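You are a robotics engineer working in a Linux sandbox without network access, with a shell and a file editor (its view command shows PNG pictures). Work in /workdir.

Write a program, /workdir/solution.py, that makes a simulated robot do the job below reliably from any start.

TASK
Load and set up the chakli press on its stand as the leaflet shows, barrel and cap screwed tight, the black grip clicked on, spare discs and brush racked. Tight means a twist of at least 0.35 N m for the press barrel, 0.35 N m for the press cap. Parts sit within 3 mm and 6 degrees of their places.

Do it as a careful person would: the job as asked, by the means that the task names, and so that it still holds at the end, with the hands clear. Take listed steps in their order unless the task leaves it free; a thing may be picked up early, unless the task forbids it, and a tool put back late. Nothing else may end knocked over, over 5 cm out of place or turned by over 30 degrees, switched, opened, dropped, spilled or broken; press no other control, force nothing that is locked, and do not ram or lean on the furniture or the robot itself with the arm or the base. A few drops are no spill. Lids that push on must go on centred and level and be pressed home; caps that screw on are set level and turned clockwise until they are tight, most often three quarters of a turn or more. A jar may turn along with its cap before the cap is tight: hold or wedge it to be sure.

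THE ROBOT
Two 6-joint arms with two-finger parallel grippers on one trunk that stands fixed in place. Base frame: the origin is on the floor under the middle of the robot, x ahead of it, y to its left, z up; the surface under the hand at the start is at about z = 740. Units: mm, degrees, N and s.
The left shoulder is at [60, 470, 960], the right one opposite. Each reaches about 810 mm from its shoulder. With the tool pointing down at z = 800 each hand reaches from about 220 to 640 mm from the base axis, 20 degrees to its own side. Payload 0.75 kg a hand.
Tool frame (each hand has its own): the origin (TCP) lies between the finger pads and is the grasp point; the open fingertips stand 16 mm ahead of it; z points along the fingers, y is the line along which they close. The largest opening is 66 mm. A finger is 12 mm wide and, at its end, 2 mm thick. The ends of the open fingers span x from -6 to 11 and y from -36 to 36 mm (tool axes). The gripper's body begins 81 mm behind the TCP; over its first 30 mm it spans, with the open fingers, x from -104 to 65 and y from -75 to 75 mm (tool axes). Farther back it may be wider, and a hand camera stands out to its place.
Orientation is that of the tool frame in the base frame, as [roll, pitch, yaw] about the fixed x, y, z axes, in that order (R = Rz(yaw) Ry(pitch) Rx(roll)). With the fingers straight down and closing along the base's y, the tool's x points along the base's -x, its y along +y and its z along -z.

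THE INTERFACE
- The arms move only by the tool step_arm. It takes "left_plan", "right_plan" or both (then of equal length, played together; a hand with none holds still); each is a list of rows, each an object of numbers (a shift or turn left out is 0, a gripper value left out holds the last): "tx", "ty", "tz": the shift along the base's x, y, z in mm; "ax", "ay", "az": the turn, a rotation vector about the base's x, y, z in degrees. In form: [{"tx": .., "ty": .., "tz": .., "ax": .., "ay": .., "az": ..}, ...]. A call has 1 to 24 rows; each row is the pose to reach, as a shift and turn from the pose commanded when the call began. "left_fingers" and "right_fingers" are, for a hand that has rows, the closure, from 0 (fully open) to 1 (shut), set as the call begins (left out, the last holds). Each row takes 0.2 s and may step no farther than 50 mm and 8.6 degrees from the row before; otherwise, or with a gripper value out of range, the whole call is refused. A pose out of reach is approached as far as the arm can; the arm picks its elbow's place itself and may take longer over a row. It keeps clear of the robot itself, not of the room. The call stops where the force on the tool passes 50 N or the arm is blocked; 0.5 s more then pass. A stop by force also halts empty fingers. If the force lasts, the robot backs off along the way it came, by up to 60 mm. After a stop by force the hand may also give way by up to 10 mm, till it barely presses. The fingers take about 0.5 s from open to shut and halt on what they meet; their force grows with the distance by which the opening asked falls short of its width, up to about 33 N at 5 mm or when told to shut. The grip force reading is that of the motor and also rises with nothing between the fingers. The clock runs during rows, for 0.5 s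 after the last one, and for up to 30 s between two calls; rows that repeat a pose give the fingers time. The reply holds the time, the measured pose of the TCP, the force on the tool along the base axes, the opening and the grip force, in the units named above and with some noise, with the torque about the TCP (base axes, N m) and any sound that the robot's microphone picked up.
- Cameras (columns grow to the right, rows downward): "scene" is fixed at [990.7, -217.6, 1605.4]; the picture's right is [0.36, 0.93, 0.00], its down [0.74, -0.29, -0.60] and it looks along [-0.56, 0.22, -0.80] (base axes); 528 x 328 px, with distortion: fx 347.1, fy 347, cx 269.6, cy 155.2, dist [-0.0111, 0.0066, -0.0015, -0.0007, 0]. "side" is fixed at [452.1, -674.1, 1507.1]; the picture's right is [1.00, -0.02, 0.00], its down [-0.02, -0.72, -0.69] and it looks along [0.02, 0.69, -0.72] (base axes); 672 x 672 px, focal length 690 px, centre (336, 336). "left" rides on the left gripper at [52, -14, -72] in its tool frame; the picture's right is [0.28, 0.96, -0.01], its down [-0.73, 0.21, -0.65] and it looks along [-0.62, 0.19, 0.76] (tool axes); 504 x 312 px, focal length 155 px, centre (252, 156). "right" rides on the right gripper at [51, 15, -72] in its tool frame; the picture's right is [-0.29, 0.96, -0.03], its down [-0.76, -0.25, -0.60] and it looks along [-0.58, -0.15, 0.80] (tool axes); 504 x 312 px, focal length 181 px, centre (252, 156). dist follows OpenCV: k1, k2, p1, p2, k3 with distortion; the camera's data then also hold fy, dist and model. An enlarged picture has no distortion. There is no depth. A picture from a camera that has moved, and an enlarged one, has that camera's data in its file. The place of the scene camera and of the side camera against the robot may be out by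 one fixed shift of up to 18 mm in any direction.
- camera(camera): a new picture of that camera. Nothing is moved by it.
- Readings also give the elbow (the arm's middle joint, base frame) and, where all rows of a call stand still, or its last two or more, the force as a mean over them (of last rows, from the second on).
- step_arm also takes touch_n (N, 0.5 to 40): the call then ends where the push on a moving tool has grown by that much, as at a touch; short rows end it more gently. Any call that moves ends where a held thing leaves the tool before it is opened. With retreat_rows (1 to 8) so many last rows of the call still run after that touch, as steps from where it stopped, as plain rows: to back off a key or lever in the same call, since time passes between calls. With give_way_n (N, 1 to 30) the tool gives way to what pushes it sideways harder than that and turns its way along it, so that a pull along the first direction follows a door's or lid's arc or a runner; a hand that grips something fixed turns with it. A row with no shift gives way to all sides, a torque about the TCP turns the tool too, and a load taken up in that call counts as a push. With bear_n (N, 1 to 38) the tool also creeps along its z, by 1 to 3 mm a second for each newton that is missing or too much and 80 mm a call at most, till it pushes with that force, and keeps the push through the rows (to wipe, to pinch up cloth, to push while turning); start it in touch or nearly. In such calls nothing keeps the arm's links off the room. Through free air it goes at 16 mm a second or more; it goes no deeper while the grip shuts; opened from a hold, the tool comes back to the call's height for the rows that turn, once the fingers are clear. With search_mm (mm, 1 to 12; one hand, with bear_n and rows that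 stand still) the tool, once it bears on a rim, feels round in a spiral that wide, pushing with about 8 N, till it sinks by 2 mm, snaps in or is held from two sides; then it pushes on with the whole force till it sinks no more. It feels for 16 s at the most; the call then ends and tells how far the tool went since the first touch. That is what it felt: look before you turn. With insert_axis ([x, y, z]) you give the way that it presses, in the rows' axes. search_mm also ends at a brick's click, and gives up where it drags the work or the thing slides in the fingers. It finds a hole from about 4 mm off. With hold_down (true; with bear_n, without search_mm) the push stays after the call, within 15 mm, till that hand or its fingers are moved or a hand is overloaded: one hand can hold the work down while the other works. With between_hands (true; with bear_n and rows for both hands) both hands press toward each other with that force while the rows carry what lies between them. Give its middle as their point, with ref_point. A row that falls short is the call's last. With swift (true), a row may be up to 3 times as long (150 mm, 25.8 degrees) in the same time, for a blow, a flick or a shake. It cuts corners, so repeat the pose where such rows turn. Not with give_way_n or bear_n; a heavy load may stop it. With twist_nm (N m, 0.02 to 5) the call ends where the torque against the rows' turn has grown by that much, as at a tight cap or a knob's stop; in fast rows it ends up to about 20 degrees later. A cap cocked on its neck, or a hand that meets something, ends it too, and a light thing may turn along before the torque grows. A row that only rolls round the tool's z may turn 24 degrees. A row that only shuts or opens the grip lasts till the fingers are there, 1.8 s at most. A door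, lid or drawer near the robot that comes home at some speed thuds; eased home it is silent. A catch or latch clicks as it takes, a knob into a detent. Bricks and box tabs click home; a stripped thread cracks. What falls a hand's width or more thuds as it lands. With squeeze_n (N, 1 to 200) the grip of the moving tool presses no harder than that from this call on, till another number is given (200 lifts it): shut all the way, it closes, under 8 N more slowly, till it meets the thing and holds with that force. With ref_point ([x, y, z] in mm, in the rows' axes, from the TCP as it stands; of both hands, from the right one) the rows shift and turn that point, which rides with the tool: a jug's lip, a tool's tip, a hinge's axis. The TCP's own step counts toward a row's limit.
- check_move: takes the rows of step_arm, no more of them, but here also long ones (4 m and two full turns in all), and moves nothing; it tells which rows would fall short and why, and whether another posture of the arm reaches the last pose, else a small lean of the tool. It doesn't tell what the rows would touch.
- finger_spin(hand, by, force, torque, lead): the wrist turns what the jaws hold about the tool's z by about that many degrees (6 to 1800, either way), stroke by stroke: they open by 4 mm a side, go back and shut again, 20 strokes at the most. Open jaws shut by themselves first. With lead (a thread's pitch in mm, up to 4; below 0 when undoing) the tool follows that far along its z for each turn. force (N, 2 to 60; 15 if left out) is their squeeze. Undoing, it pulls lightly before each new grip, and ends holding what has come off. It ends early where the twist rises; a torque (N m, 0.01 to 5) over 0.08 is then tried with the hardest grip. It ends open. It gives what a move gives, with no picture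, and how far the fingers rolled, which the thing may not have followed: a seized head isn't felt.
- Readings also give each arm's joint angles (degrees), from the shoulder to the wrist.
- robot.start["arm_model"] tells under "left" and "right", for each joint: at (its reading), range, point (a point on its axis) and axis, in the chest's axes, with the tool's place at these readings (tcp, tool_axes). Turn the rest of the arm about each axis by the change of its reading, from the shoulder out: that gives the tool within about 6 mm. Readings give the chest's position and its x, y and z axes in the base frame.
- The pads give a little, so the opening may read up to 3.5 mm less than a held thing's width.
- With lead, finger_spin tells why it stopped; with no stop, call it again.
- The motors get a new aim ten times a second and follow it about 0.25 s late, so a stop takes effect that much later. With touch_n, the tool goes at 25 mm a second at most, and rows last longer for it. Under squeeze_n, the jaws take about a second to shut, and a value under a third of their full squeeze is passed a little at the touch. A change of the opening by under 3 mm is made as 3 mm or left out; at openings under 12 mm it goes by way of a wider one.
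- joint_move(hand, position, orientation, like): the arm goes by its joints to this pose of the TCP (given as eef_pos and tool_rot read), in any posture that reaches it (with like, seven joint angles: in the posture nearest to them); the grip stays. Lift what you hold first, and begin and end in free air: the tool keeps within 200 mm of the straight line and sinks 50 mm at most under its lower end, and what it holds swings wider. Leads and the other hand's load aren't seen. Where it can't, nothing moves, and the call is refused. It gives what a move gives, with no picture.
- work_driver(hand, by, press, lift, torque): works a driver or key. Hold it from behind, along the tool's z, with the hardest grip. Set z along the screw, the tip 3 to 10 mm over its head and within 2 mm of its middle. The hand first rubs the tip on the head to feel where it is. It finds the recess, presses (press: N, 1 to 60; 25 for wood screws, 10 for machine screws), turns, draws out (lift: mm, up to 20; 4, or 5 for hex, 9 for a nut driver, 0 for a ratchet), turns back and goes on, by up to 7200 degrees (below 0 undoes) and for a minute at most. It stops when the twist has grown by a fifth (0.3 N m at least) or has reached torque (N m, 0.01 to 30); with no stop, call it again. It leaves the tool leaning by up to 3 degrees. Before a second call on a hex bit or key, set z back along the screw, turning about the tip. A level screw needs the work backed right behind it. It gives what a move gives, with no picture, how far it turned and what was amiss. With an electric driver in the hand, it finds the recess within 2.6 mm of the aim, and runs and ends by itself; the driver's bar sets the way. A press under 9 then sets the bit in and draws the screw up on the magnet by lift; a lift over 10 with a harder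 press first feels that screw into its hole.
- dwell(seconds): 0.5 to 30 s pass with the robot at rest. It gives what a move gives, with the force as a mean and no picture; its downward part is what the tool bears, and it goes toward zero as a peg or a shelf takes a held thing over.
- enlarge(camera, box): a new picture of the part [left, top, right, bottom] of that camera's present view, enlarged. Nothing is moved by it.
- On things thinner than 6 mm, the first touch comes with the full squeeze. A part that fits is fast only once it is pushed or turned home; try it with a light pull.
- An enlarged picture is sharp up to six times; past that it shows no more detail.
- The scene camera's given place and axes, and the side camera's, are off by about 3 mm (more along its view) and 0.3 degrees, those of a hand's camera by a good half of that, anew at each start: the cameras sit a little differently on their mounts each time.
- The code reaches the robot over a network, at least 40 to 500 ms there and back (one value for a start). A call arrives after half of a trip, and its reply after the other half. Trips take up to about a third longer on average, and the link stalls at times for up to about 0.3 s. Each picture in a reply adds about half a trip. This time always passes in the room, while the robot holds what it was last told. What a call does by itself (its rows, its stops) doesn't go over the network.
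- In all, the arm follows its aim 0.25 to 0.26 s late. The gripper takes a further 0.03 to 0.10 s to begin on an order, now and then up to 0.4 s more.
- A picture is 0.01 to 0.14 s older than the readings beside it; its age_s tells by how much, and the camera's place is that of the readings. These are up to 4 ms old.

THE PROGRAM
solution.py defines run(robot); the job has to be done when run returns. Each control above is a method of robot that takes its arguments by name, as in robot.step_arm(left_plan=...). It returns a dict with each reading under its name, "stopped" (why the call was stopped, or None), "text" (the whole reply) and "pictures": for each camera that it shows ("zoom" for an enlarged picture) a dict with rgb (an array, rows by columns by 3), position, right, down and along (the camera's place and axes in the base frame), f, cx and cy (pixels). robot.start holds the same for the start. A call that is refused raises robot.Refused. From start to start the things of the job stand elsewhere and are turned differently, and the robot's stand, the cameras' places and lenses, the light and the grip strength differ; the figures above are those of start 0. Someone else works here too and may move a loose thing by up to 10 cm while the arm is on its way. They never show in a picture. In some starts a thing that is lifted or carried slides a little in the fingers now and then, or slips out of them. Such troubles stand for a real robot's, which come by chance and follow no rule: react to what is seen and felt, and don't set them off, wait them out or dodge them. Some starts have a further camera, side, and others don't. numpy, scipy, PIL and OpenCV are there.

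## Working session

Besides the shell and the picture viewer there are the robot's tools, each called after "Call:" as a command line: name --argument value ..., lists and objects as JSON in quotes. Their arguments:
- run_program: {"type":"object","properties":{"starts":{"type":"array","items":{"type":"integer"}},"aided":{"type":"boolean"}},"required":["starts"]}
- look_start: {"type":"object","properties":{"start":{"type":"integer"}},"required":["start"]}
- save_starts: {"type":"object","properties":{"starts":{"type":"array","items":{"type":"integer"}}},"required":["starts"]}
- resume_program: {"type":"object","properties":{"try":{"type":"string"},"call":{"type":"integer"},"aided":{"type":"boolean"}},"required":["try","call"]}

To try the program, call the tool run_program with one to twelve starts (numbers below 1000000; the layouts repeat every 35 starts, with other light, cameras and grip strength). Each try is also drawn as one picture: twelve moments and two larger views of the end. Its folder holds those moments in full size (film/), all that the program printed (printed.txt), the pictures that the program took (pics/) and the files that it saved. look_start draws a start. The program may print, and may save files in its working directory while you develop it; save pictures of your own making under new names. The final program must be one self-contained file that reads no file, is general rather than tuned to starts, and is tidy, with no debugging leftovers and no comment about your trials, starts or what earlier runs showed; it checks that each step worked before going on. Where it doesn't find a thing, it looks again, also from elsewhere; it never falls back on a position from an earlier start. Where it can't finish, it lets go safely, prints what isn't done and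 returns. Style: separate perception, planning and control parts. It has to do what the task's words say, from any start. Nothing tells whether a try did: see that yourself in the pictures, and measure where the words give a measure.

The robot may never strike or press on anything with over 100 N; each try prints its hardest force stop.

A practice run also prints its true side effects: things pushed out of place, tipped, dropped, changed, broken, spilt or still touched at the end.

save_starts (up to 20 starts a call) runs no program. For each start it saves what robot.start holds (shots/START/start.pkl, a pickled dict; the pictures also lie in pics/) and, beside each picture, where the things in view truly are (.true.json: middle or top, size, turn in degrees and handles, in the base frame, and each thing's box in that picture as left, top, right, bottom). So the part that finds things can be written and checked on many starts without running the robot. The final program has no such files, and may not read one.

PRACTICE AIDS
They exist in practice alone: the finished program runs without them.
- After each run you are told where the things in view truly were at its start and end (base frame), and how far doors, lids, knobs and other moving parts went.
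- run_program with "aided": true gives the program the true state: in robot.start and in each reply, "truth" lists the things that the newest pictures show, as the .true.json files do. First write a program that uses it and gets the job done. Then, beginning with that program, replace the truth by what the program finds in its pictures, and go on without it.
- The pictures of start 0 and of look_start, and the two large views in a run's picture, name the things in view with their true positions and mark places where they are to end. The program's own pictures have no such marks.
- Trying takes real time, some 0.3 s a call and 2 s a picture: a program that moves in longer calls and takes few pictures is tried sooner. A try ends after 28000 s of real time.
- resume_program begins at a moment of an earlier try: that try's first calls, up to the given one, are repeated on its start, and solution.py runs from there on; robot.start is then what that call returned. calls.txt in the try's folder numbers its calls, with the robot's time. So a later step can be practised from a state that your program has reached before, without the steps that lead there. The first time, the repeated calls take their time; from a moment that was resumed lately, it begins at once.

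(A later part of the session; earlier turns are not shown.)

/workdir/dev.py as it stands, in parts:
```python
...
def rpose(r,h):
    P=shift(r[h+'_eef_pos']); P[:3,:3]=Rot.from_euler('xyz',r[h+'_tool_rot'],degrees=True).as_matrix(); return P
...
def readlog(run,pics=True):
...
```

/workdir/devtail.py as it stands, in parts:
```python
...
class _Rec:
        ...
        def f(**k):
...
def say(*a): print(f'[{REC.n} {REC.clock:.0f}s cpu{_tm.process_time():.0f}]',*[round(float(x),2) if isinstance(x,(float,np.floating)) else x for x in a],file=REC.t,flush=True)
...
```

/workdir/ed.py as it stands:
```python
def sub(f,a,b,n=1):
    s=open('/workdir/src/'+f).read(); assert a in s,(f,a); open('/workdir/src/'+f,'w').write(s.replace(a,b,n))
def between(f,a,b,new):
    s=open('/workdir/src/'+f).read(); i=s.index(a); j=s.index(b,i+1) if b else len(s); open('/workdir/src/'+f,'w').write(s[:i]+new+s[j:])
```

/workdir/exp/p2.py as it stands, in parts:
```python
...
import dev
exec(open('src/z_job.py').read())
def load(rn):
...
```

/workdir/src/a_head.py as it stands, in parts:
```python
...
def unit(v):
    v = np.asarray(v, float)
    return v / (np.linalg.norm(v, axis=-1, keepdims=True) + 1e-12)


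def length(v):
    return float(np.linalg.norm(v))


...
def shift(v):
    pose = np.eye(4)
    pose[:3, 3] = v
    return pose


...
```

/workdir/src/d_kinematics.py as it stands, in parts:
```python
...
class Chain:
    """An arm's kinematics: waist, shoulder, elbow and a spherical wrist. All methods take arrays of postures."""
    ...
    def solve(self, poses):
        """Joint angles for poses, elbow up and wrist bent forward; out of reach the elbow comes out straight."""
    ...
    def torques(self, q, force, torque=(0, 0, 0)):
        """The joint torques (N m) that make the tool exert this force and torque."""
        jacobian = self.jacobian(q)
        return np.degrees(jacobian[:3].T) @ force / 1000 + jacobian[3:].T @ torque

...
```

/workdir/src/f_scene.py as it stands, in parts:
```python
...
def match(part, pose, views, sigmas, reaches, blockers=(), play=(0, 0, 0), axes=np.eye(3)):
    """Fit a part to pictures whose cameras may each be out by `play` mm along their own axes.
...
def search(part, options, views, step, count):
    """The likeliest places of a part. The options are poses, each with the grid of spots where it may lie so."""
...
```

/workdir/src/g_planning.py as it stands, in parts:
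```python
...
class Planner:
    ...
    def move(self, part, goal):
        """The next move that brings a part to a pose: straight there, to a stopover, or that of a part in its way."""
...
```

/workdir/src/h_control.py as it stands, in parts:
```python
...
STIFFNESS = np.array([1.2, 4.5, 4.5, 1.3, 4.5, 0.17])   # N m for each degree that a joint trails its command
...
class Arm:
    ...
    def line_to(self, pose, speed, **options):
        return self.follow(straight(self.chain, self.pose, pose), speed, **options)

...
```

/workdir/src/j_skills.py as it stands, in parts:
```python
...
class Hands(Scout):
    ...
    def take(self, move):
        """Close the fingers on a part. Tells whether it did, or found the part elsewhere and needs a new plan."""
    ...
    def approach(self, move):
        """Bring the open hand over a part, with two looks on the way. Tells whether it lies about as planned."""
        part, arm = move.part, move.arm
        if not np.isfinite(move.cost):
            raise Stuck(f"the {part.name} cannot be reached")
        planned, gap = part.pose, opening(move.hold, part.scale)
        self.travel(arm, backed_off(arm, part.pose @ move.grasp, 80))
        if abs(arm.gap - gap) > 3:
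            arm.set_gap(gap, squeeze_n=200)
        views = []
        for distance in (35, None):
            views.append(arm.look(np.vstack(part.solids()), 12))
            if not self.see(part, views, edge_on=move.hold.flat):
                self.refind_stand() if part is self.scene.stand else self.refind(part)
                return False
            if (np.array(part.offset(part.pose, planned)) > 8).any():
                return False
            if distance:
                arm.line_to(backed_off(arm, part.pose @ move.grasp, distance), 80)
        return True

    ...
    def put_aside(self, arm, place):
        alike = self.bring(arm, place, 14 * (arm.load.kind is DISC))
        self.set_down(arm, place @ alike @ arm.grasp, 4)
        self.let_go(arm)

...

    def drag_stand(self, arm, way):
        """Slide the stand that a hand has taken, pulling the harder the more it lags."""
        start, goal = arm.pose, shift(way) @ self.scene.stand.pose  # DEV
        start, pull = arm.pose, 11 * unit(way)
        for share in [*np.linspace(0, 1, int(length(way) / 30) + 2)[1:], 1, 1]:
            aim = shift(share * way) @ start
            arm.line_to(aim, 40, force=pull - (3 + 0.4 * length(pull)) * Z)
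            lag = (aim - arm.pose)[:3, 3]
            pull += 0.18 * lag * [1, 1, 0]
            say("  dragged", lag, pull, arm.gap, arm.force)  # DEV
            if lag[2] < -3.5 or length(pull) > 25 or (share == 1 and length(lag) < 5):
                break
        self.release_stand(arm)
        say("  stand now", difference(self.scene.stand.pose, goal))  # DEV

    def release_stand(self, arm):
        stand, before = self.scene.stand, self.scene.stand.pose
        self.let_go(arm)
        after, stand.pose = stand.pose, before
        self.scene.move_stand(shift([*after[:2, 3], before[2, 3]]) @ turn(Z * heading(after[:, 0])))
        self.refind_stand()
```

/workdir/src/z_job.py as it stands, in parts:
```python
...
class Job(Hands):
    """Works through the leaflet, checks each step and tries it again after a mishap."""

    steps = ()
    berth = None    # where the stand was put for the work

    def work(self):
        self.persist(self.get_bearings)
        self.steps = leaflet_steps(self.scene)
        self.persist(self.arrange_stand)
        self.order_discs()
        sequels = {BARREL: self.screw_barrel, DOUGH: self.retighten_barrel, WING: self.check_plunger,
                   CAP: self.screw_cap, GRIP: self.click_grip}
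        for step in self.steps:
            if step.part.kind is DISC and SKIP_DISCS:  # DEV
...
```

View /workdir/v/a.jpg

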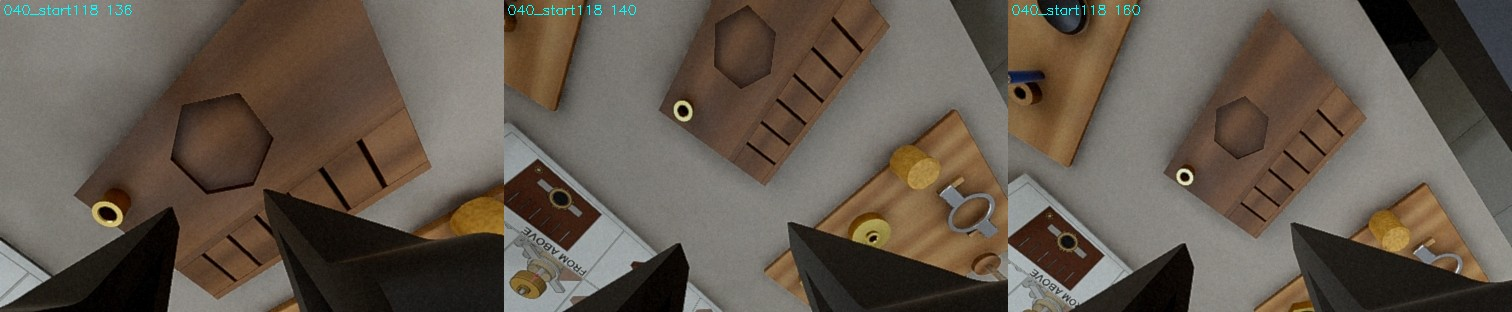

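```bash
cd /workdir && cat > exp/dg.py <<'EOF'
import sys,re; sys.path.insert(0,'/workdir'); from dev import *
for d in sorted(sum((glob.glob(f'runs/{p}*') for p in sys.argv[1:]),[])):
    E=[]
    for l in open(d+'/log.txt'):
        if m:=re.search(r'stand shift \[(.*?)\]',l): way=np.array(m[1].split(),float)
        if m:=re.match(r'\[(\d+) .*closed stand',l): E.append([int(m[1]),way,[]])
        if m:=re.search(r'dragged \[(.*?)\] \[(.*?)\] \S+ \[(.*?)\]',l): E[-1][2].append([np.array(x.split(),float) for x in m.groups()])
        if 'STOPPED' in l and E and int(l[1:].split()[0])-E[-1][0]<9: E[-1][2].append(None)
    i=-1
    for n,k,r in readlog(d,False) if E else ():
        if n=='note': continue
        i+=1
        if n=='start': ch={h:Chain(r['arm_model'][h],r[h+'_eef_pos']) for h in('left','right')}
        for c,way,S_ in E[:3]:
            if c==i:
                h='left' if 'left_plan' in k else 'right'; P=rpose(r,h); q=ch[h].solve(P); u=unit(way)
                T=np.array([ch[h].torques(q,e) for e in np.eye(3)]); C=T@np.diag(1/STIFFNESS)@T.T*np.radians(1)*1000; K=np.linalg.inv(C); f=K@u
                print(f"{u@unit((P[:3,3]-ch[h].shoulder)*[1,1,0]):5.2f}",d[5:],h[0],int(length(way)),'K %.2f z %.2f'%(f@u,f[2]),*[f'{s[0]@u:.0f}/{s[2][2]:.0f}' if s else 'STOP' for s in S_])
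        if i>E[:3][-1][0]: break
EOF
python exp/dg.py 031 035 037 038 040 | sort -n | awk 'NR%4==0 || $1>-0.45'; sed -n 1,101p src/d_kinematics.py | grep -n "def torques" -A8; grep -n "^STAND = " -A2 src/b_models.py
```

```text
-0.89 037_start8 r 53 K 3.47 z 1.76 -5/5 -4/5 -3/16 -3/17
-0.82 035_start34 r 131 K 3.30 z 1.72 -8/5 -8/6 -4/4 1/4 1/4
-0.80 031_start38 l 40 K 2.38 z 1.41 -2/4 -3/5 -3/14 -3/15
-0.75 038_start23 r 120 K 2.50 z 1.43 -10/7 -7/4 -2/4 4/4 1/4
-0.71 037_start15 r 143 K 2.01 z 1.32 -17/5 -10/4 0/4 4/5 3/5
-0.70 035_start95 r 172 K 1.92 z 1.25 -21/6 -10/4 1/4
-0.68 037_start17 r 100 K 2.07 z 1.31 -7/3 -5/2 -2/2 2/3
-0.60 031_start26 l 100 K 1.32 z 0.99 -4/9
-0.49 038_start2 l 143 K 1.27 z 0.99 -31/4 -14/3 4/2 5/2 4/2
-0.42 038_start21 l 143 K 0.71 z 0.65 -24/7 -7/4 -4/4
-0.40 031_start28 r 53 K 0.66 z 0.62 -21/6 -7/5 -7/16 -7/13
-0.40 035_start98 r 53 K 0.65 z 0.62 -16/6 -3/6
-0.40 040_start133 r 53 K 0.65 z 0.62 -9/1
-0.36 037_start10 l 152 K 0.57 z 0.55 -8/6
-0.36 038_start10 l 152 K 0.57 z 0.55 -11/7
-0.36 040_start115 l 152 K 0.57 z 0.56 -4/6
-0.34 037_start10 l 117 K 0.53 z 0.52 -9/6
-0.34 038_start10 l 117 K 0.53 z 0.52 -9/4
-0.33 031_start67 l 94 K 0.58 z 0.63 -20/3 -10/3 2/1 0/2
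-0.32 038_start28 r 44 K 0.50 z 0.50 -19/6 -9/5
-0.32 040_start115 l 94 K 0.50 z 0.50 -4/12
-0.31 040_start115 l 130 K 0.49 z 0.48 -3/2
-0.21 037_start10 l 76 K 0.35 z 0.32 -11/1
-0.21 038_start10 l 76 K 0.34 z 0.31 -19/-0
-0.17 038_start13 r 86 K 0.32 z 0.27 -25/6 3/16 5/16
-0.16 038_start21 l 58 K 0.30 z 0.25 -27/2 -5/16 -5/15 -5/14
-0.09 038_start5 l 78 K 0.24 z 0.14 -17/3 3/12 28/19 STOP
-0.09 040_start110 l 78 K 0.24 z 0.14 -20/2 -2/16 19/14 19/18 STOP
 0.01 031_start40 l 78 K 0.29 z -0.02 -3/10 -4/9 -3/8
 0.02 035_start30 l 70 K 0.26 z -0.04 -13/12 -12/12 -7/8 -7/9 -7/9
 0.06 035_start31 r 100 K 0.27 z -0.10 -10/15 -6/14 -8/13 0/12
 0.10 038_start5 l 28 K 0.25 z -0.16 12/15 5/10 1/16
 0.11 040_start110 l 14 K 0.25 z -0.19 3/14
 0.13 040_start110 l 14 K 0.27 z -0.22 0/12
 0.70 031_start50 r 30 K 1.44 z -1.09 -9/11 -8/11 -8/13 -8/11
 0.70 037_start15 r 30 K 1.42 z -1.08 -11/11 -13/1 -12/8
 0.70 038_start15 r 30 K 1.41 z -1.08 -10/11 -9/13 -10/0 -10/10
 0.70 040_start120 r 30 K 1.41 z -1.08 -9/10 -7/13 -7/12 -7/13
 0.73 040_start118 r 90 K 1.33 z -1.16 STOP
 0.73 040_start118 r 90 K 1.33 z -1.16 STOP
 0.73 040_start118 r 90 K 1.33 z -1.16 STOP
81:    def torques(self, q, force, torque=(0, 0, 0)):
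82-        """The joint torques (N m) that make the tool exert this force and torque."""
83-        jacobian = self.jacobian(q)
84-        return np.degrees(jacobian[:3].T) @ force / 1000 + jacobian[3:].T @ torque
85-
86-    def weight_torques(self, q):
87-        """Roughly the torque (N m) that the arm's own weight puts on each joint."""
88-        def energy(posture):
89-            elbow, wrist, pose = self.links(posture)
173:STAND = Kind("stand", stand_shape(), 360, False, [], in_pocket(SLIGHT[:4]) + in_pocket(SLIGHT[4:], cost=8))
174-DISC = Kind("spare disc", disc_shape(), 0, True, [(90, 0), (0, 0)],
175-            BY_FACES + BY_RIM_ON_EDGE + OFF_THE_TABLE, holder=(34, 15))
```

```bash
cd /workdir && cat > e.py <<'EOF'
from ed import *
between('j_skills.py','    def drag_stand(self, arm, way):','    def release_stand','''    def drag_stand(self, arm, way):
        """Slide the stand in short steps, pulling the harder the more it lags. Tells whether it went along."""
        start, pull, gone = arm.pose, 11 * unit(way), 0
        for _ in range(int(length(way) / 10) + 7):
            aim = shift(unit(way) * min(gone + 12, length(way))) @ start
            arm.line_to(aim, 40, force=pull - (3 + 0.4 * length(pull)) * Z)
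            lag, gone = (aim - arm.pose)[:3, 3], (arm.pose - start)[:3, 3] @ unit(way)
            pull += 0.18 * lag * [1, 1, 0]
            say("  dragged", lag, pull, arm.gap, arm.force)  # DEV
            if lag[2] < -3.5 or length(pull) > 25 or gone > length(way) - 4:
                break
        self.release_stand(arm)
        return gone > 5

''')
sub('z_job.py','''            if not np.isfinite(move.cost):
                break
            if self.take(move):
                self.put_aside(move.arm, move.stopover) if blockers else self.drag_stand(move.arm, way)
''','''            if not np.isfinite(move.cost) or self.vain_pulls > 1:
                break
            if not self.take(move):
                continue
            if blockers:
                self.put_aside(move.arm, move.stopover)
                continue
            self.vain_pulls += 1
            if self.drag_stand(move.arm, way):
                self.vain_pulls = 0
''')
sub('z_job.py','''    berth = None    # where the stand was put for the work
''','''    berth = None    # where the stand was put for the work
    vain_pulls = 0  # how often in a row the stand has been pulled without going along
''')
EOF
cat ed.py; python e.py; grep -n "def release_stand" -B4 -A3 src/j_skills.py; ./lg 040_start105 100 640 | grep -v "settle\|rim\|down\|twist\|held spare\|lookout\|closed spare" | cut -c1-150 | grep -v "see spare disc 0.[6-9]\|see stand 0.[7-9]" | head -120
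```

```text
def sub(f,a,b,n=1):
    s=open('/workdir/src/'+f).read(); assert a in s,(f,a); open('/workdir/src/'+f,'w').write(s.replace(a,b,n))
def between(f,a,b,new):
    s=open('/workdir/src/'+f).read(); i=s.index(a); j=s.index(b,i+1) if b else len(s); open('/workdir/src/'+f,'w').write(s[:i]+new+s[j:])
358-                break
359-        self.release_stand(arm)
360-        return gone > 5
361-
362:    def release_stand(self, arm):
363-        stand, before = self.scene.stand, self.scene.stand.pose
364-        self.let_go(arm)
365-        after, stand.pose = stand.pose, before
103 see plunger 0.62 905 [-3.1 0.3 3.8] [0.2 0.3 -0.0]
107 see dough 0.69 655 [-1.7 1.1 0.5] [0.2 -0.2 0.0]
111 see barrel 0.72 1155 [-0.4 2.3 -0.0] [0.9 0.3 0.1]
111 found spare disc [636.59 -365.9 772.5] [1. 0.0 -0.] 0.6 3.27
111 found spare disc [605.29 -365.8 775.4] [1. 0.0 0.] 0.6 2.79
111 found spare disc [369.15 -28.4 786.9] [0.9 0.1 0.1] 0.5 2.52
125 see spare disc 0.58 260 [-0.0 -0.0 1.1] [0.0 -0.0 -0.1]
125 found spare disc [574.92 -367.6 775.1] [1. 0.0 0.] 0.6 5.24
129 found spare disc [484.95 -368.6 773.7] [1. 0.0 0.] 0.5 2.33
129 found spare disc [515.23 -368.1 773.2] [1. 0.0 0.] 0.5 2.06
137 stand shift [0. 0. 0.] ['spare disc'] 17.13 17.13
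142 see spare disc 0.25 164 [-5.0 4.0 6.9] [-0.0 0.8 -1.0]
152 found spare disc [498.71 7.4 784.4] [0.8 0.1 0.4] 0.7 7.15
156 see spare disc 0.36 370 [0.2 -1.5 1.6] [-0.1 0.8 0.3]
156 found spare disc [472.36 3.1 785.3] [0.9 0.1 0.3] 0.6 4.35
160 found spare disc [431.47 -16.0 788.1] [0.9 0.1 -0.0] 0.7 3.17
164 stand shift [0. 0. 0.] ['spare disc'] 17.13 17.13
171 MISHAP the fingers did not close on the spare disc
184 found spare disc [424.05 -16.4 782.1] [0.9 0.1 0.2] 0.5 3.63
188 SITS spare disc [29.27 37.8 21.7] [100.9 8.8 13.4] 27.43
188 stand shift [0. 0. 0.] ['spare disc'] 17.13 17.13
198 MISHAP the fingers did not close on the spare disc
211 found spare disc [451.57 -11.2 780.1] [0.9 0.1 0.2] 0.5 3.53
215 SITS spare disc [57.8 39.86 19.9] [128.9 15.6 11.5] 29.54
215 stand shift [0. 0. 0.] ['spare disc'] 17.13 17.13
219 stand shift [0. 0. 0.] [] 17.15 17.15
219 STEP spare disc 16.17 right [0. 0. 1.2] [-0.9 0. -0.3] False [-11. 46. 74. 5. 41. -14.]
248 SITS spare disc [68.99 45.2 8.8] [0.3 -0.7 -0.1] 0.4
248 SITS spare disc [68.99 45.2 8.8] [0.3 -0.7 -0.1] 0.4
248 STEP spare disc 13.01 right [0. 0. 1.2] [-0.9 0. -0.3] False [-8. 40. 86. -13. 34. 1.]
273 SITS spare disc [41.28 45.9 8.0] [0.5 -0.0 -0.9] 0.15
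273 SITS spare disc [41.28 45.9 8.0] [0.5 -0.0 -0.9] 0.15
273 STEP spare disc 1.62 right [13. 0. 1.2] [-1. 0. 0.] False [-12. 46. 70. -0. 64. 80.]
299 SITS spare disc [13.06 44.7 9.1] [0.4 -1.2 0.1] 0.15
299 SITS spare disc [13.06 44.7 9.1] [0.4 -1.2 0.1] 0.15
299 STEP spare disc 1.93 right [13. 0. 1.2] [-1. 0. 0.] False [-13. 35. 90. 0. 54. 78.]
325 SITS spare disc [-15.46 47.2 8.9] [-0.4 1.1 -0.0] 0.17
325 SITS spare disc [-15.46 47.2 8.9] [-0.4 1.1 -0.0] 0.17
325 STEP spare disc 1.07 right [13. 0. 1.2] [-1. 0. 0.] False [-14. 31. 99. 0. 50. 77.]
351 SITS spare disc [-43.1 44.83 9.0] [0.2 -1.1 0.0] 0.17
351 SITS spare disc [-43.1 44.83 9.0] [0.2 -1.1 0.0] 0.17
351 STEP spare disc 12.23 left [0. 0. 1.2] [0.9 0. -0.3] False [40. 56. 54. 22. 50. 28.]
355 see spare disc 0.31 148 [2.7 8.2 1.4] [0.0 -0.1 -0.3]
363 found spare disc [459.12 -97.0 784.6] [0.5 -0.6 0.5] 0.5 3.85
369 see spare disc 0.19 404 [2.4 -1.6 -9.3] [-1.6 -2.5 -5.4]
369 found spare disc [660.14 86.2 760.3] [0.8 0.1 0.5] 0.4 1.76
373 see spare disc 0.37 382 [5.6 -6.7 -4.5] [1.2 -6.9 0.9]
373 found spare disc [433.19 -95.2 782.9] [-0.3 -0.8 0.4] 0.5 1.63
377 see spare disc 0.23 442 [11.5 -3.8 0.8] [-4.8 1.2 -5.7]
411 found spare disc [545.41 -370.4 773.5] [1. -0.0 0.] 0.5 2.5
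417 STEP spare disc 1.03 right [13. 0. 1.2] [-1. 0. 0.] False [-12. 40. 81. -0. 59. 79.]
443 see stand 0.67 [105] [-0.3 0.1 -0.9 0.0]
446 SITS spare disc [-70.67 47. 9.2] [0.3 1.0 0.2] 0.31
446 SITS spare disc [-70.67 47. 9.2] [0.3 1.0 0.2] 0.31
446 STEP ring 8.47 left [0. 0. 14.] [0. 0.6 -0.7] False [44. 46. 86. -60. 34. -83.]
451 see ring 0.73 730 [-1.7 0.7 -0.7] [0.6 -0.0 0.1]
453 see ring 0.74 690 [-0.0 -0.1 0.3] [0.6 -0.0 -0.0]
453 see ring 0.74 1420 [0.0 0.0 -0.5] [-0.0 -0.0 0.0]
456 closed ring gap 58.0 of 58.4 [0.02 -0.6 -0.3 0.2 -0.0 -0.2]
460 held ring 0.77 655 58.0 [0.3 0.2 0.3] [0.3 -0.1 0.6]
461 see stand 0.64 [143] [1.2 -0.0 0.2 0.1]
465 held ring 0.77 665 58.0 [0. 0. -0.0] [0.0 0.2 -0.0]
481 see ring 0.71 1287 [0.2 0.1 -0.6] [0.1 0.0 -0.3]
481 SITS ring [0.1 -30.62 -5.8] [0.1 -0.5 1.1] 0.7
481 SITS ring [0.1 -30.62 -5.8] [0.1 -0.5 1.1] 0.7
481 STEP star disc 0.82 right [0. 0. 1.2] [0. 0. -1.] False [-27. 33. 100. 0. 47. -0.]
484 see star disc 0.88 280 [0.4 -1.1 -1.8] [0.1 -0.3 -2.7]
486 see star disc 0.87 282 [0.2 0.0 -0.2] [0.1 -0.3 0.0]
486 see star disc 0.89 562 [-0.4 -0.0 0.5] [-0.0 0.0 -0.0]
489 closed star disc gap 44.0 of 45.31 [-0.7 0.2 -0.6 0.0 -0.1 -0.0]
492 held star disc 0.79 248 44.0 [-0.0 -0.2 0.8] [0.2 -1.0 0.0]
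493 see stand 0.59 [133] [-0.1 -0.4 -0.3 0.1]
494 see ring 0.8 162 [0.18 0.3 0.0] [-0. -0. 0.]
501 see stand 0.68 [192] [0.1 0.4 0.4 0.0]
504 see star disc 0.82 338 [-0.1 -0.7 -1.0] [-0.3 -0.1 0.0]
504 SITS star disc [0.4 -30.47 -0.5] [0.1 -0.1 -0.3] 0.11
504 SITS star disc [0.4 -30.47 -0.5] [0.1 -0.1 -0.3] 0.11
504 STEP barrel 12.15 left [0. 0. 34.] [0.9 0. -0.3] [434.7 364.7 761.1] [17. 57. 58. -28. 63. -35.]
508 see barrel 0.7 585 [0.42 -0.2 0.5] [0.8 0.3 -0.2]
510 see barrel 0.72 620 [-0.0 0.3 0.1] [1.1 0.4 0.2]
510 see barrel 0.71 1212 [0.3 -0.2 -0.6] [-0.1 -0.0 -0.1]
513 closed barrel gap 47.1 of 47.83 [0.4 0.8 -0.3 -0.1 0.1 0.1]
516 held barrel 0.65 575 47.1 [0.0 0.3 0.0] [-0.2 0.8 0.6]
522 STEP barrel 4.18 left [0. 0. 34.] [-0.7 0. -0.6] False [-0. 46. 86. 25. 78. -147.]
525 see barrel 0.7 625 [-1.15 1.3 0.9] [0.0 -0.0 0.5]
527 see barrel 0.71 632 [-0.7 -0.4 -0.1] [-0.4 0.4 0.0]
527 see barrel 0.71 1260 [0.1 -0.0 -0.0] [0.0 -0.0 -0.0]
530 closed barrel gap 47.4 of 47.83 [-0.2 -0.5 -0.7 0.0 -0.0 0.1]
534 held barrel 0.7 500 47.4 [-0.18 0.2 -0.2] [0.0 -0.5 0.0]
537 see stand 0.5 [67] [0.6 1.34 0.2 0.1]
542 see stand 0.68 [352] [-1.1 0.2 -0.2 -0.]
547 see ring 0.61 112 [0.6 1.4 -0.0] [-0. -0. 0.2]
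568 see barrel 0.62 1365 [-0.6 0.2 -0.3] [-0.4 0.7 -0.0]
568 SITS barrel [-0.15 -29.5 4.7] [-1.0 -0.7 2.6] 0.21
568 SITS barrel [-0.15 -29.5 4.7] [-1.0 -0.7 2.6] 0.21
571 see barrel 0.63 637 [0.4 0.2 -0.8] [-0.0 -1.7 -0.0]
573 see barrel 0.69 642 [0.1 -0.2 0.9] [-0.3 -0.5 -0.0]
573 see barrel 0.65 1290 [-0.5 -0.0 -0.5] [-0.0 0.1 -0.0]
576 closed barrel gap 47.7 of 47.83 [-0.2 0.5 0.8 -0.2 -0.0 -0.0]
580 stroke barrel right 280 279.34 28
588 see barrel 0.63 637 [0.0 0.0 -2.1] [-0.0 -1.1 -0.0]
590 see barrel 0.67 625 [0.7 0.1 1.1] [0.0 -1.7 0.0]
590 see barrel 0.66 1250 [-0.3 -0.1 -0.5] [-0.1 0.2 -0.0]
594 closed barrel gap 46.8 of 47.83 [0.0 0.7 -0.8 -0.0 -0.1 -0.0]
598 stroke barrel right 280 279.27 28
606 see barrel 0.65 572 [-0.4 -0.3 -2.2] [-0.5 -1.2 -0.0]
608 see barrel 0.7 577 [-0.4 -0.3 0.03] [-0.7 -0.9 -0.0]
608 see barrel 0.67 1150 [0.3 -0.0 0.3] [-0.1 0.0 -0.0]
611 closed barrel gap 47.4 of 47.83 [0.0 0.3 -0.3 -0.1 -0.1 0.1]
613 STOPPED step_arm stopped in row 24 (right hand): the torque grew by the amount asked; the commanded pose is now the measured one
627 stroke barrel right 280 129.87 19.43
631 resync False [-0.95 -0.4 -3.2 -0.0 0.1 -0.0]
633 see stand 0.08 [250] [6.1 1.8 0.9 -0.1]
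635 see stand 0.16 [346] [-5.2 -26.5 0.4 -4.0]
637 see stand 0.09 [415] [7.2 22.6 -0.7 -1.0]
639 see stand 0.17 [349] [-28.5 -11.9 0.7 5.4]
640 END mem 262
```

```bash
cd /workdir && grep -n "vain_pulls" src/z_job.py | head -3; ./lg 040_start105 0 140 | cut -c1-130 | grep -v settle | tail -42; ./lg 040_start105 611 633 | cut -c1-100; ./ovs 040_start105 121 125 142 160 355 461 633 635 637
```

```text
41:    vain_pulls = 0  # how often in a row the stand has been pulled without going along
140:            if not np.isfinite(move.cost) or self.vain_pulls > 1:
147:            self.vain_pulls += 1
18 stand view left 0.85 [383] [0.4 0. 0.0 -0.0 -0.0 0.0]
21 stand view left 0.83 [412] [-0.9 0.9 0.5 -0.1 0.0 -0.0]
23 stand view left 0.84 [401] [0.1 -0.2 -0.0 0.2 0.1 -0.0]
25 stand view left 0.87 [358] [-0.0 -0.3 -0.1 0.1 0.1 -0.0]
33 fingers right 0.84 [-2.2 -2.6 2.4 -0.0 -0.0 -0.0]
35 stand view right 0.83 [520] [2.0 10.1 -1.6 -2.0 -2.5 3.]
37 stand view right 0.83 [404] [-0.4 -0.4 4.9 0.0 0.2 0.0]
39 stand view right 0.83 [392] [-0.1 -0.4 0.2 -0.5 0.0 0.0]
41 stand view right 0.85 [335] [0.1 0.0 0.0 -0.1 -0.2 -0.1]
44 stand view right 0.82 [440] [0.8 -0.0 0.2 -0.3 -0.1 -0.1]
46 stand view right 0.83 [376] [-0.2 0.4 0.5 0.2 -0.0 -0.0]
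48 stand view right 0.83 [380] [-0.1 -0.1 -0.2 -0.1 -0.3 -0.0]
82 table edge 0.74 292.4 5.0
82 found wing grip [364.48 187.8 761.6] [0. -0. 1.] 0.7 14.89
82 found black grip [550.51 -256.4 761.9] [0. -0. 1.] 0.8 11.93
82 found ring [543.52 151.1 758.6] [0. -0. 1.] 0.6 10.93
82 found star disc [443.34 -274.8 763.0] [0. 0. 1.] 0.7 10.83
82 found barrel [635.55 378.2 762.6] [0.3 -0.9 0.0] 0.5 8.85
82 found dough [417.74 292.0 777.7] [0. 0. 1.] 0.6 8.28
82 found plunger [495.43 217.8 786.6] [-0. -0. 1.] 0.6 7.62
82 found cap [486.53 104.7 763.8] [0. -0. 1.] 0.6 7.15
82 found brush [617.65 -291.3 794.2] [-0. 0. 1.] 0.6 5.54
82 found spare disc [369.04 -27.0 781.3] [0.9 0.1 0.1] 0.5 2.96
88 see brush 0.59 492 [0.2 -0.4 -0.9] [0.3 -0.1 -0.0]
92 see spare disc 0.55 262 [2.9 -5.2 -6.6] [0.9 -5.2 -1.1]
99 see cap 0.71 1182 [0.1 1.0 -0.4] [-0.0 -1.1 -0.]
103 see plunger 0.62 905 [-3.1 0.3 3.8] [0.2 0.3 -0.0]
107 see dough 0.69 655 [-1.7 1.1 0.5] [0.2 -0.2 0.0]
111 see barrel 0.72 1155 [-0.4 2.3 -0.0] [0.9 0.3 0.1]
111 found spare disc [636.59 -365.9 772.5] [1. 0.0 -0.] 0.6 3.27
111 found spare disc [605.29 -365.8 775.4] [1. 0.0 0.] 0.6 2.79
111 found spare disc [369.15 -28.4 786.9] [0.9 0.1 0.1] 0.5 2.52
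117 see spare disc 0.62 350 [0.5 0.1 0.3] [0. -0.0 -0.0]
121 see spare disc 0.63 302 [0.2 -0.9 0.3] [0.0 -0.0 -0.1]
125 see spare disc 0.58 260 [-0.0 -0.0 1.1] [0.0 -0.0 -0.1]
125 found spare disc [574.92 -367.6 775.1] [1. 0.0 0.] 0.6 5.24
129 see spare disc 0.63 338 [0.9 0.3 -0.9] [0. -0.1 0.2]
129 found spare disc [484.95 -368.6 773.7] [1. 0.0 0.] 0.5 2.33
129 found spare disc [515.23 -368.1 773.2] [1. 0.0 0.] 0.5 2.06
133 see spare disc 0.66 326 [-0.2 -0.7 0.4] [0.0 -0.0 -0.5]
137 see spare disc 0.69 324 [-0.2 -0.7 1.3] [0.0 -0.1 -1.1]
137 stand shift [0. 0. 0.] ['spare disc'] 17.13 17.13
611 closed barrel gap 47.4 of 47.83 [0.0 0.3 -0.3 -0.1 -0.1 0.1]
613 STOPPED step_arm stopped in row 24 (right hand): the torque grew by the amount asked; the comman
614 twist 3.83 0.2 13.7 -0.86
615 twist 6.15 0.4 15.8 -1.34
616 twist 7.95 0.6 15.5 -1.33
617 twist 9.34 0.7 14.5 -1.44
618 twist 10.34 0.8 17.2 -1.45
619 twist 11.15 0.8 17.5 -1.44
620 twist 14.05 0.6 15.5 -1.54
621 twist 16.83 0.6 13.7 -1.56
622 twist 20.04 0.5 16.3 -1.45
623 twist 22.77 0.6 16.3 -1.39
624 twist 26.0 0.57 16.4 -1.49
625 twist 28.74 0.6 15.3 -1.37
626 twist 31.58 0.6 15.5 -1.4
627 twist 34.48 0.6 15.0 -1.52
627 stroke barrel right 280 129.87 19.43
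631 resync False [-0.95 -0.4 -3.2 -0.0 0.1 -0.0]
633 see stand 0.08 [250] [6.1 1.8 0.9 -0.1]
```

View /workdir/v/a.jpg

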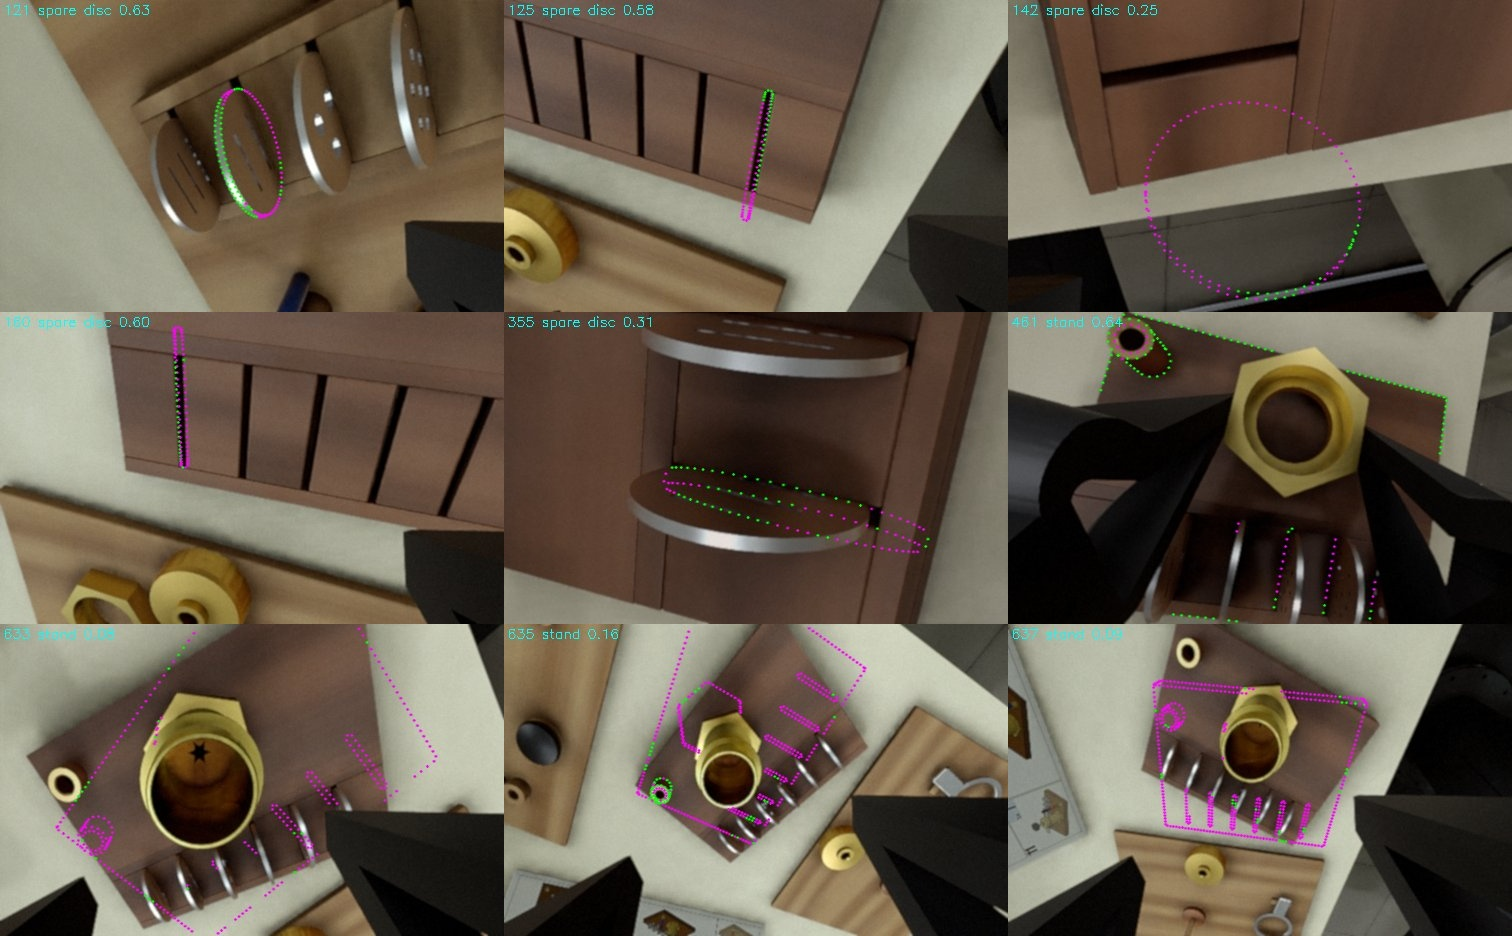

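```bash
cd /workdir && grep -n "class Tightening" -A22 src/b_models.py; grep -n "^def spot_stand" -A22 src/e_calibration.py; grep -n "^def vote" -A28 src/c_edges.py; for r in runs/040*; do echo $r $(grep -E "twist|stroke" $r/log.txt | awk '/twist/{n++; if(n%3==0) printf "%d/%.1f ",$5,$6} /stroke/{if(n)printf "| "; n=0}'); done | cut -c1-330
```

```text
196:class Tightening:
197-    """How a thread is done up: the holds, the twist (N m), the push (N) that keeps the stand from turning along."""
198-    holds: list
199-    twist: float
200-    push: float
201-    beats: int      # how long the twist is kept up, since a thread that meets its seat goes on yielding
202-
203-
204-BY_NECK, BY_SKIRT = holds((-2, 0, 73.5), 47.5, 0, (0, 10, 20)), holds((-2, 0, 4.5), 56, 0, (0, 10, 20))
205-BARREL_HOME, BARREL_AGAIN = Tightening(BY_NECK, 0.9, 14, 28), Tightening(BY_NECK, 0.85, 14, 8)
206-CAP_HOME = Tightening(BY_SKIRT, 0.65, 7, 5)     # less than the barrel's twist, which would turn with the wing grip
207-LEAD = 2.0
25:def spot_stand(view, shape):
26-    """Look for the stand in a picture whose camera is only roughly known. Returns its pose and the fit."""
27-    spots = grid(300, 680, -260, 260, 7) + Z * (TABLE_ROUGHLY + STAND_HEIGHT)
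28-    guesses = []
29-    for scale in (0.95, 1.05):
30-        sparse = shape.scaled(scale).thinned(220)
31-        for yaw in range(0, 360, 6):
32-            scores = vote([view], sparse, turn(Z * yaw), spots, 7, tile=600)
33-            guesses += [(score, shift(spots[r, c]) @ turn(Z * yaw)) for score, r, c in summits(scores, 3, 1)]
34-    guesses.sort(key=lambda guess: -guess[0])
35-    return max((fit_in_view(view, shape, pose, FREE, 20, tries=0) for _, pose in guesses[:14]),
36-               key=lambda found: found[1].score * min(1, found[1].counts[0] / 300))
37-
38-
39-def fit_mount(views, mount):
40-    """From pictures of the fingers: by how much the camera sits otherwise than told, and how sure that is."""
41-    def place(x):
42-        return inverse(nudged(mount, x))
43-    sights = []
44-    for view in map(copy.copy, views):
45-        fingers, view.blockers = view.blockers[0][0], []
46-        sights.append(Sight(view, fingers, place))
47-    sigmas = np.repeat([1.7, 0.2], 3)
244:def vote(views, shape, pose, shifts, step, tile=120):
245-    """For a grid of shifts, `step` mm apart, how well the views together bear a shape out."""
246-    borne, shown = np.zeros((2, *shifts.shape[:2]))
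247-    middle = carry(pose, shape.corners.mean(axis=0))
248-    size = np.ptp(shape.corners, axis=0).max() / 3
249-    rows, columns = np.indices(shifts.shape[:2]) // int(tile / step)
250-    tiles = rows * 100 + columns
251-    for view in views:
252-        centres = carry(inverse(view.pose), shifts + middle)
253-        near = view.contains(view.project(centres), -size * view.f / np.maximum(centres[..., 2:], 50))
254-        near &= centres[..., 2] > 50
255-        for number in np.unique(tiles[near]):
256-            chosen = near & (tiles == number)
257-            more_borne, more_shown = slide(view, shape, pose, shifts[chosen], step)
258-            borne[chosen] += more_borne
259-            shown[chosen] += more_shown
260-    return borne / (shown + 0.4)
261-
262-
263-def summits(scores, apart, count):
264-    """The highest local maxima of a map, as (score, row, column)."""
265-    scores = np.ascontiguousarray(scores, np.float32)
266-    rows, columns = np.nonzero(scores >= cv2.dilate(scores, np.ones((2 * apart + 1,) * 2, np.uint8)))
267-    order = np.argsort(-scores[rows, columns])[:count]
268-    return [(float(scores[rows[i], columns[i]]), rows[i], columns[i]) for i in order]
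runs/040_start105 7/0.6 11/0.9 20/0.6 28/0.6 |
runs/040_start107 2/0.8 3/1.0 3/0.9 3/1.0 4/0.9 4/0.9 4/0.8 5/0.9 5/0.9 | 0/0.8 0/0.8 | 1/0.5 2/0.6 |
runs/040_start110 4/0.6 16/0.4 23/0.8 25/1.0 26/0.9 27/0.9 28/0.8 32/0.7 | 2/0.8 6/0.7 15/0.4 26/0.2 | 2/0.8 | 6/0.6 7/0.7 8/0.8 | 2/0.5 4/0.6 |
runs/040_start113 4/0.7 6/0.9 7/0.9 7/0.9 8/1.0 9/0.9 9/0.9 10/0.8 11/0.9 11/0.9 | 1/0.7 1/0.8 1/0.8 | 2/0.6 3/0.6 |
runs/040_start115 6/0.6 10/0.8 14/0.7 22/0.4 34/0.3 | 5/0.8 6/0.9 6/0.9 7/0.9 7/0.9 7/0.9 8/0.9 | 7/0.7 9/0.9 9/0.8 | 2/0.6 5/0.6 |
runs/040_start117 2/0.7 3/0.9 4/0.9 4/0.9 4/0.9 4/0.9 5/0.9 5/0.9 5/0.9 | 0/0.8 0/0.8 | 1/0.5 2/0.6 |
runs/040_start118
runs/040_start120 2/0.8 5/0.8 11/0.6 14/0.9 15/0.9 15/0.9 16/0.9 16/0.9 17/0.8 17/0.9 | 0/0.8 0/0.9 | 1/0.6 2/0.6 |
runs/040_start122 5/0.7 11/0.5 22/0.4 28/0.9 29/1.0 29/0.9 29/0.8 30/0.9 30/0.9 30/0.9 31/0.9 | 2/0.7 8/0.5 16/0.4 22/0.7 | 2/0.6 3/0.6 |
runs/040_start127 3/0.7 5/0.9 5/1.0 6/0.9 6/1.0 7/0.8 7/0.9 7/1.0 8/0.9 9/0.9 | 0/0.8 0/0.8 | 2/0.5 3/0.6 |
runs/040_start128 3/0.8 5/0.9 5/1.0 6/0.9 6/0.9 7/0.9 8/0.9 8/0.9 9/0.9 | 8/0.3 18/0.5 23/0.7 35/0.3 | 4/0.5 9/0.6 20/0.5 | 3/0.5 6/0.5 |
runs/040_start133 5/0.5 14/0.6 19/0.8 22/0.7 29/0.4 | 10/0.2 13/0.8 16/0.9 19/0.8 26/0.6 | 8/0.3 15/0.8 17/0.9 | 4/0.5 13/0.5 17/0.7 20/0.8 | 1/0.6 2/0.6 |
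```

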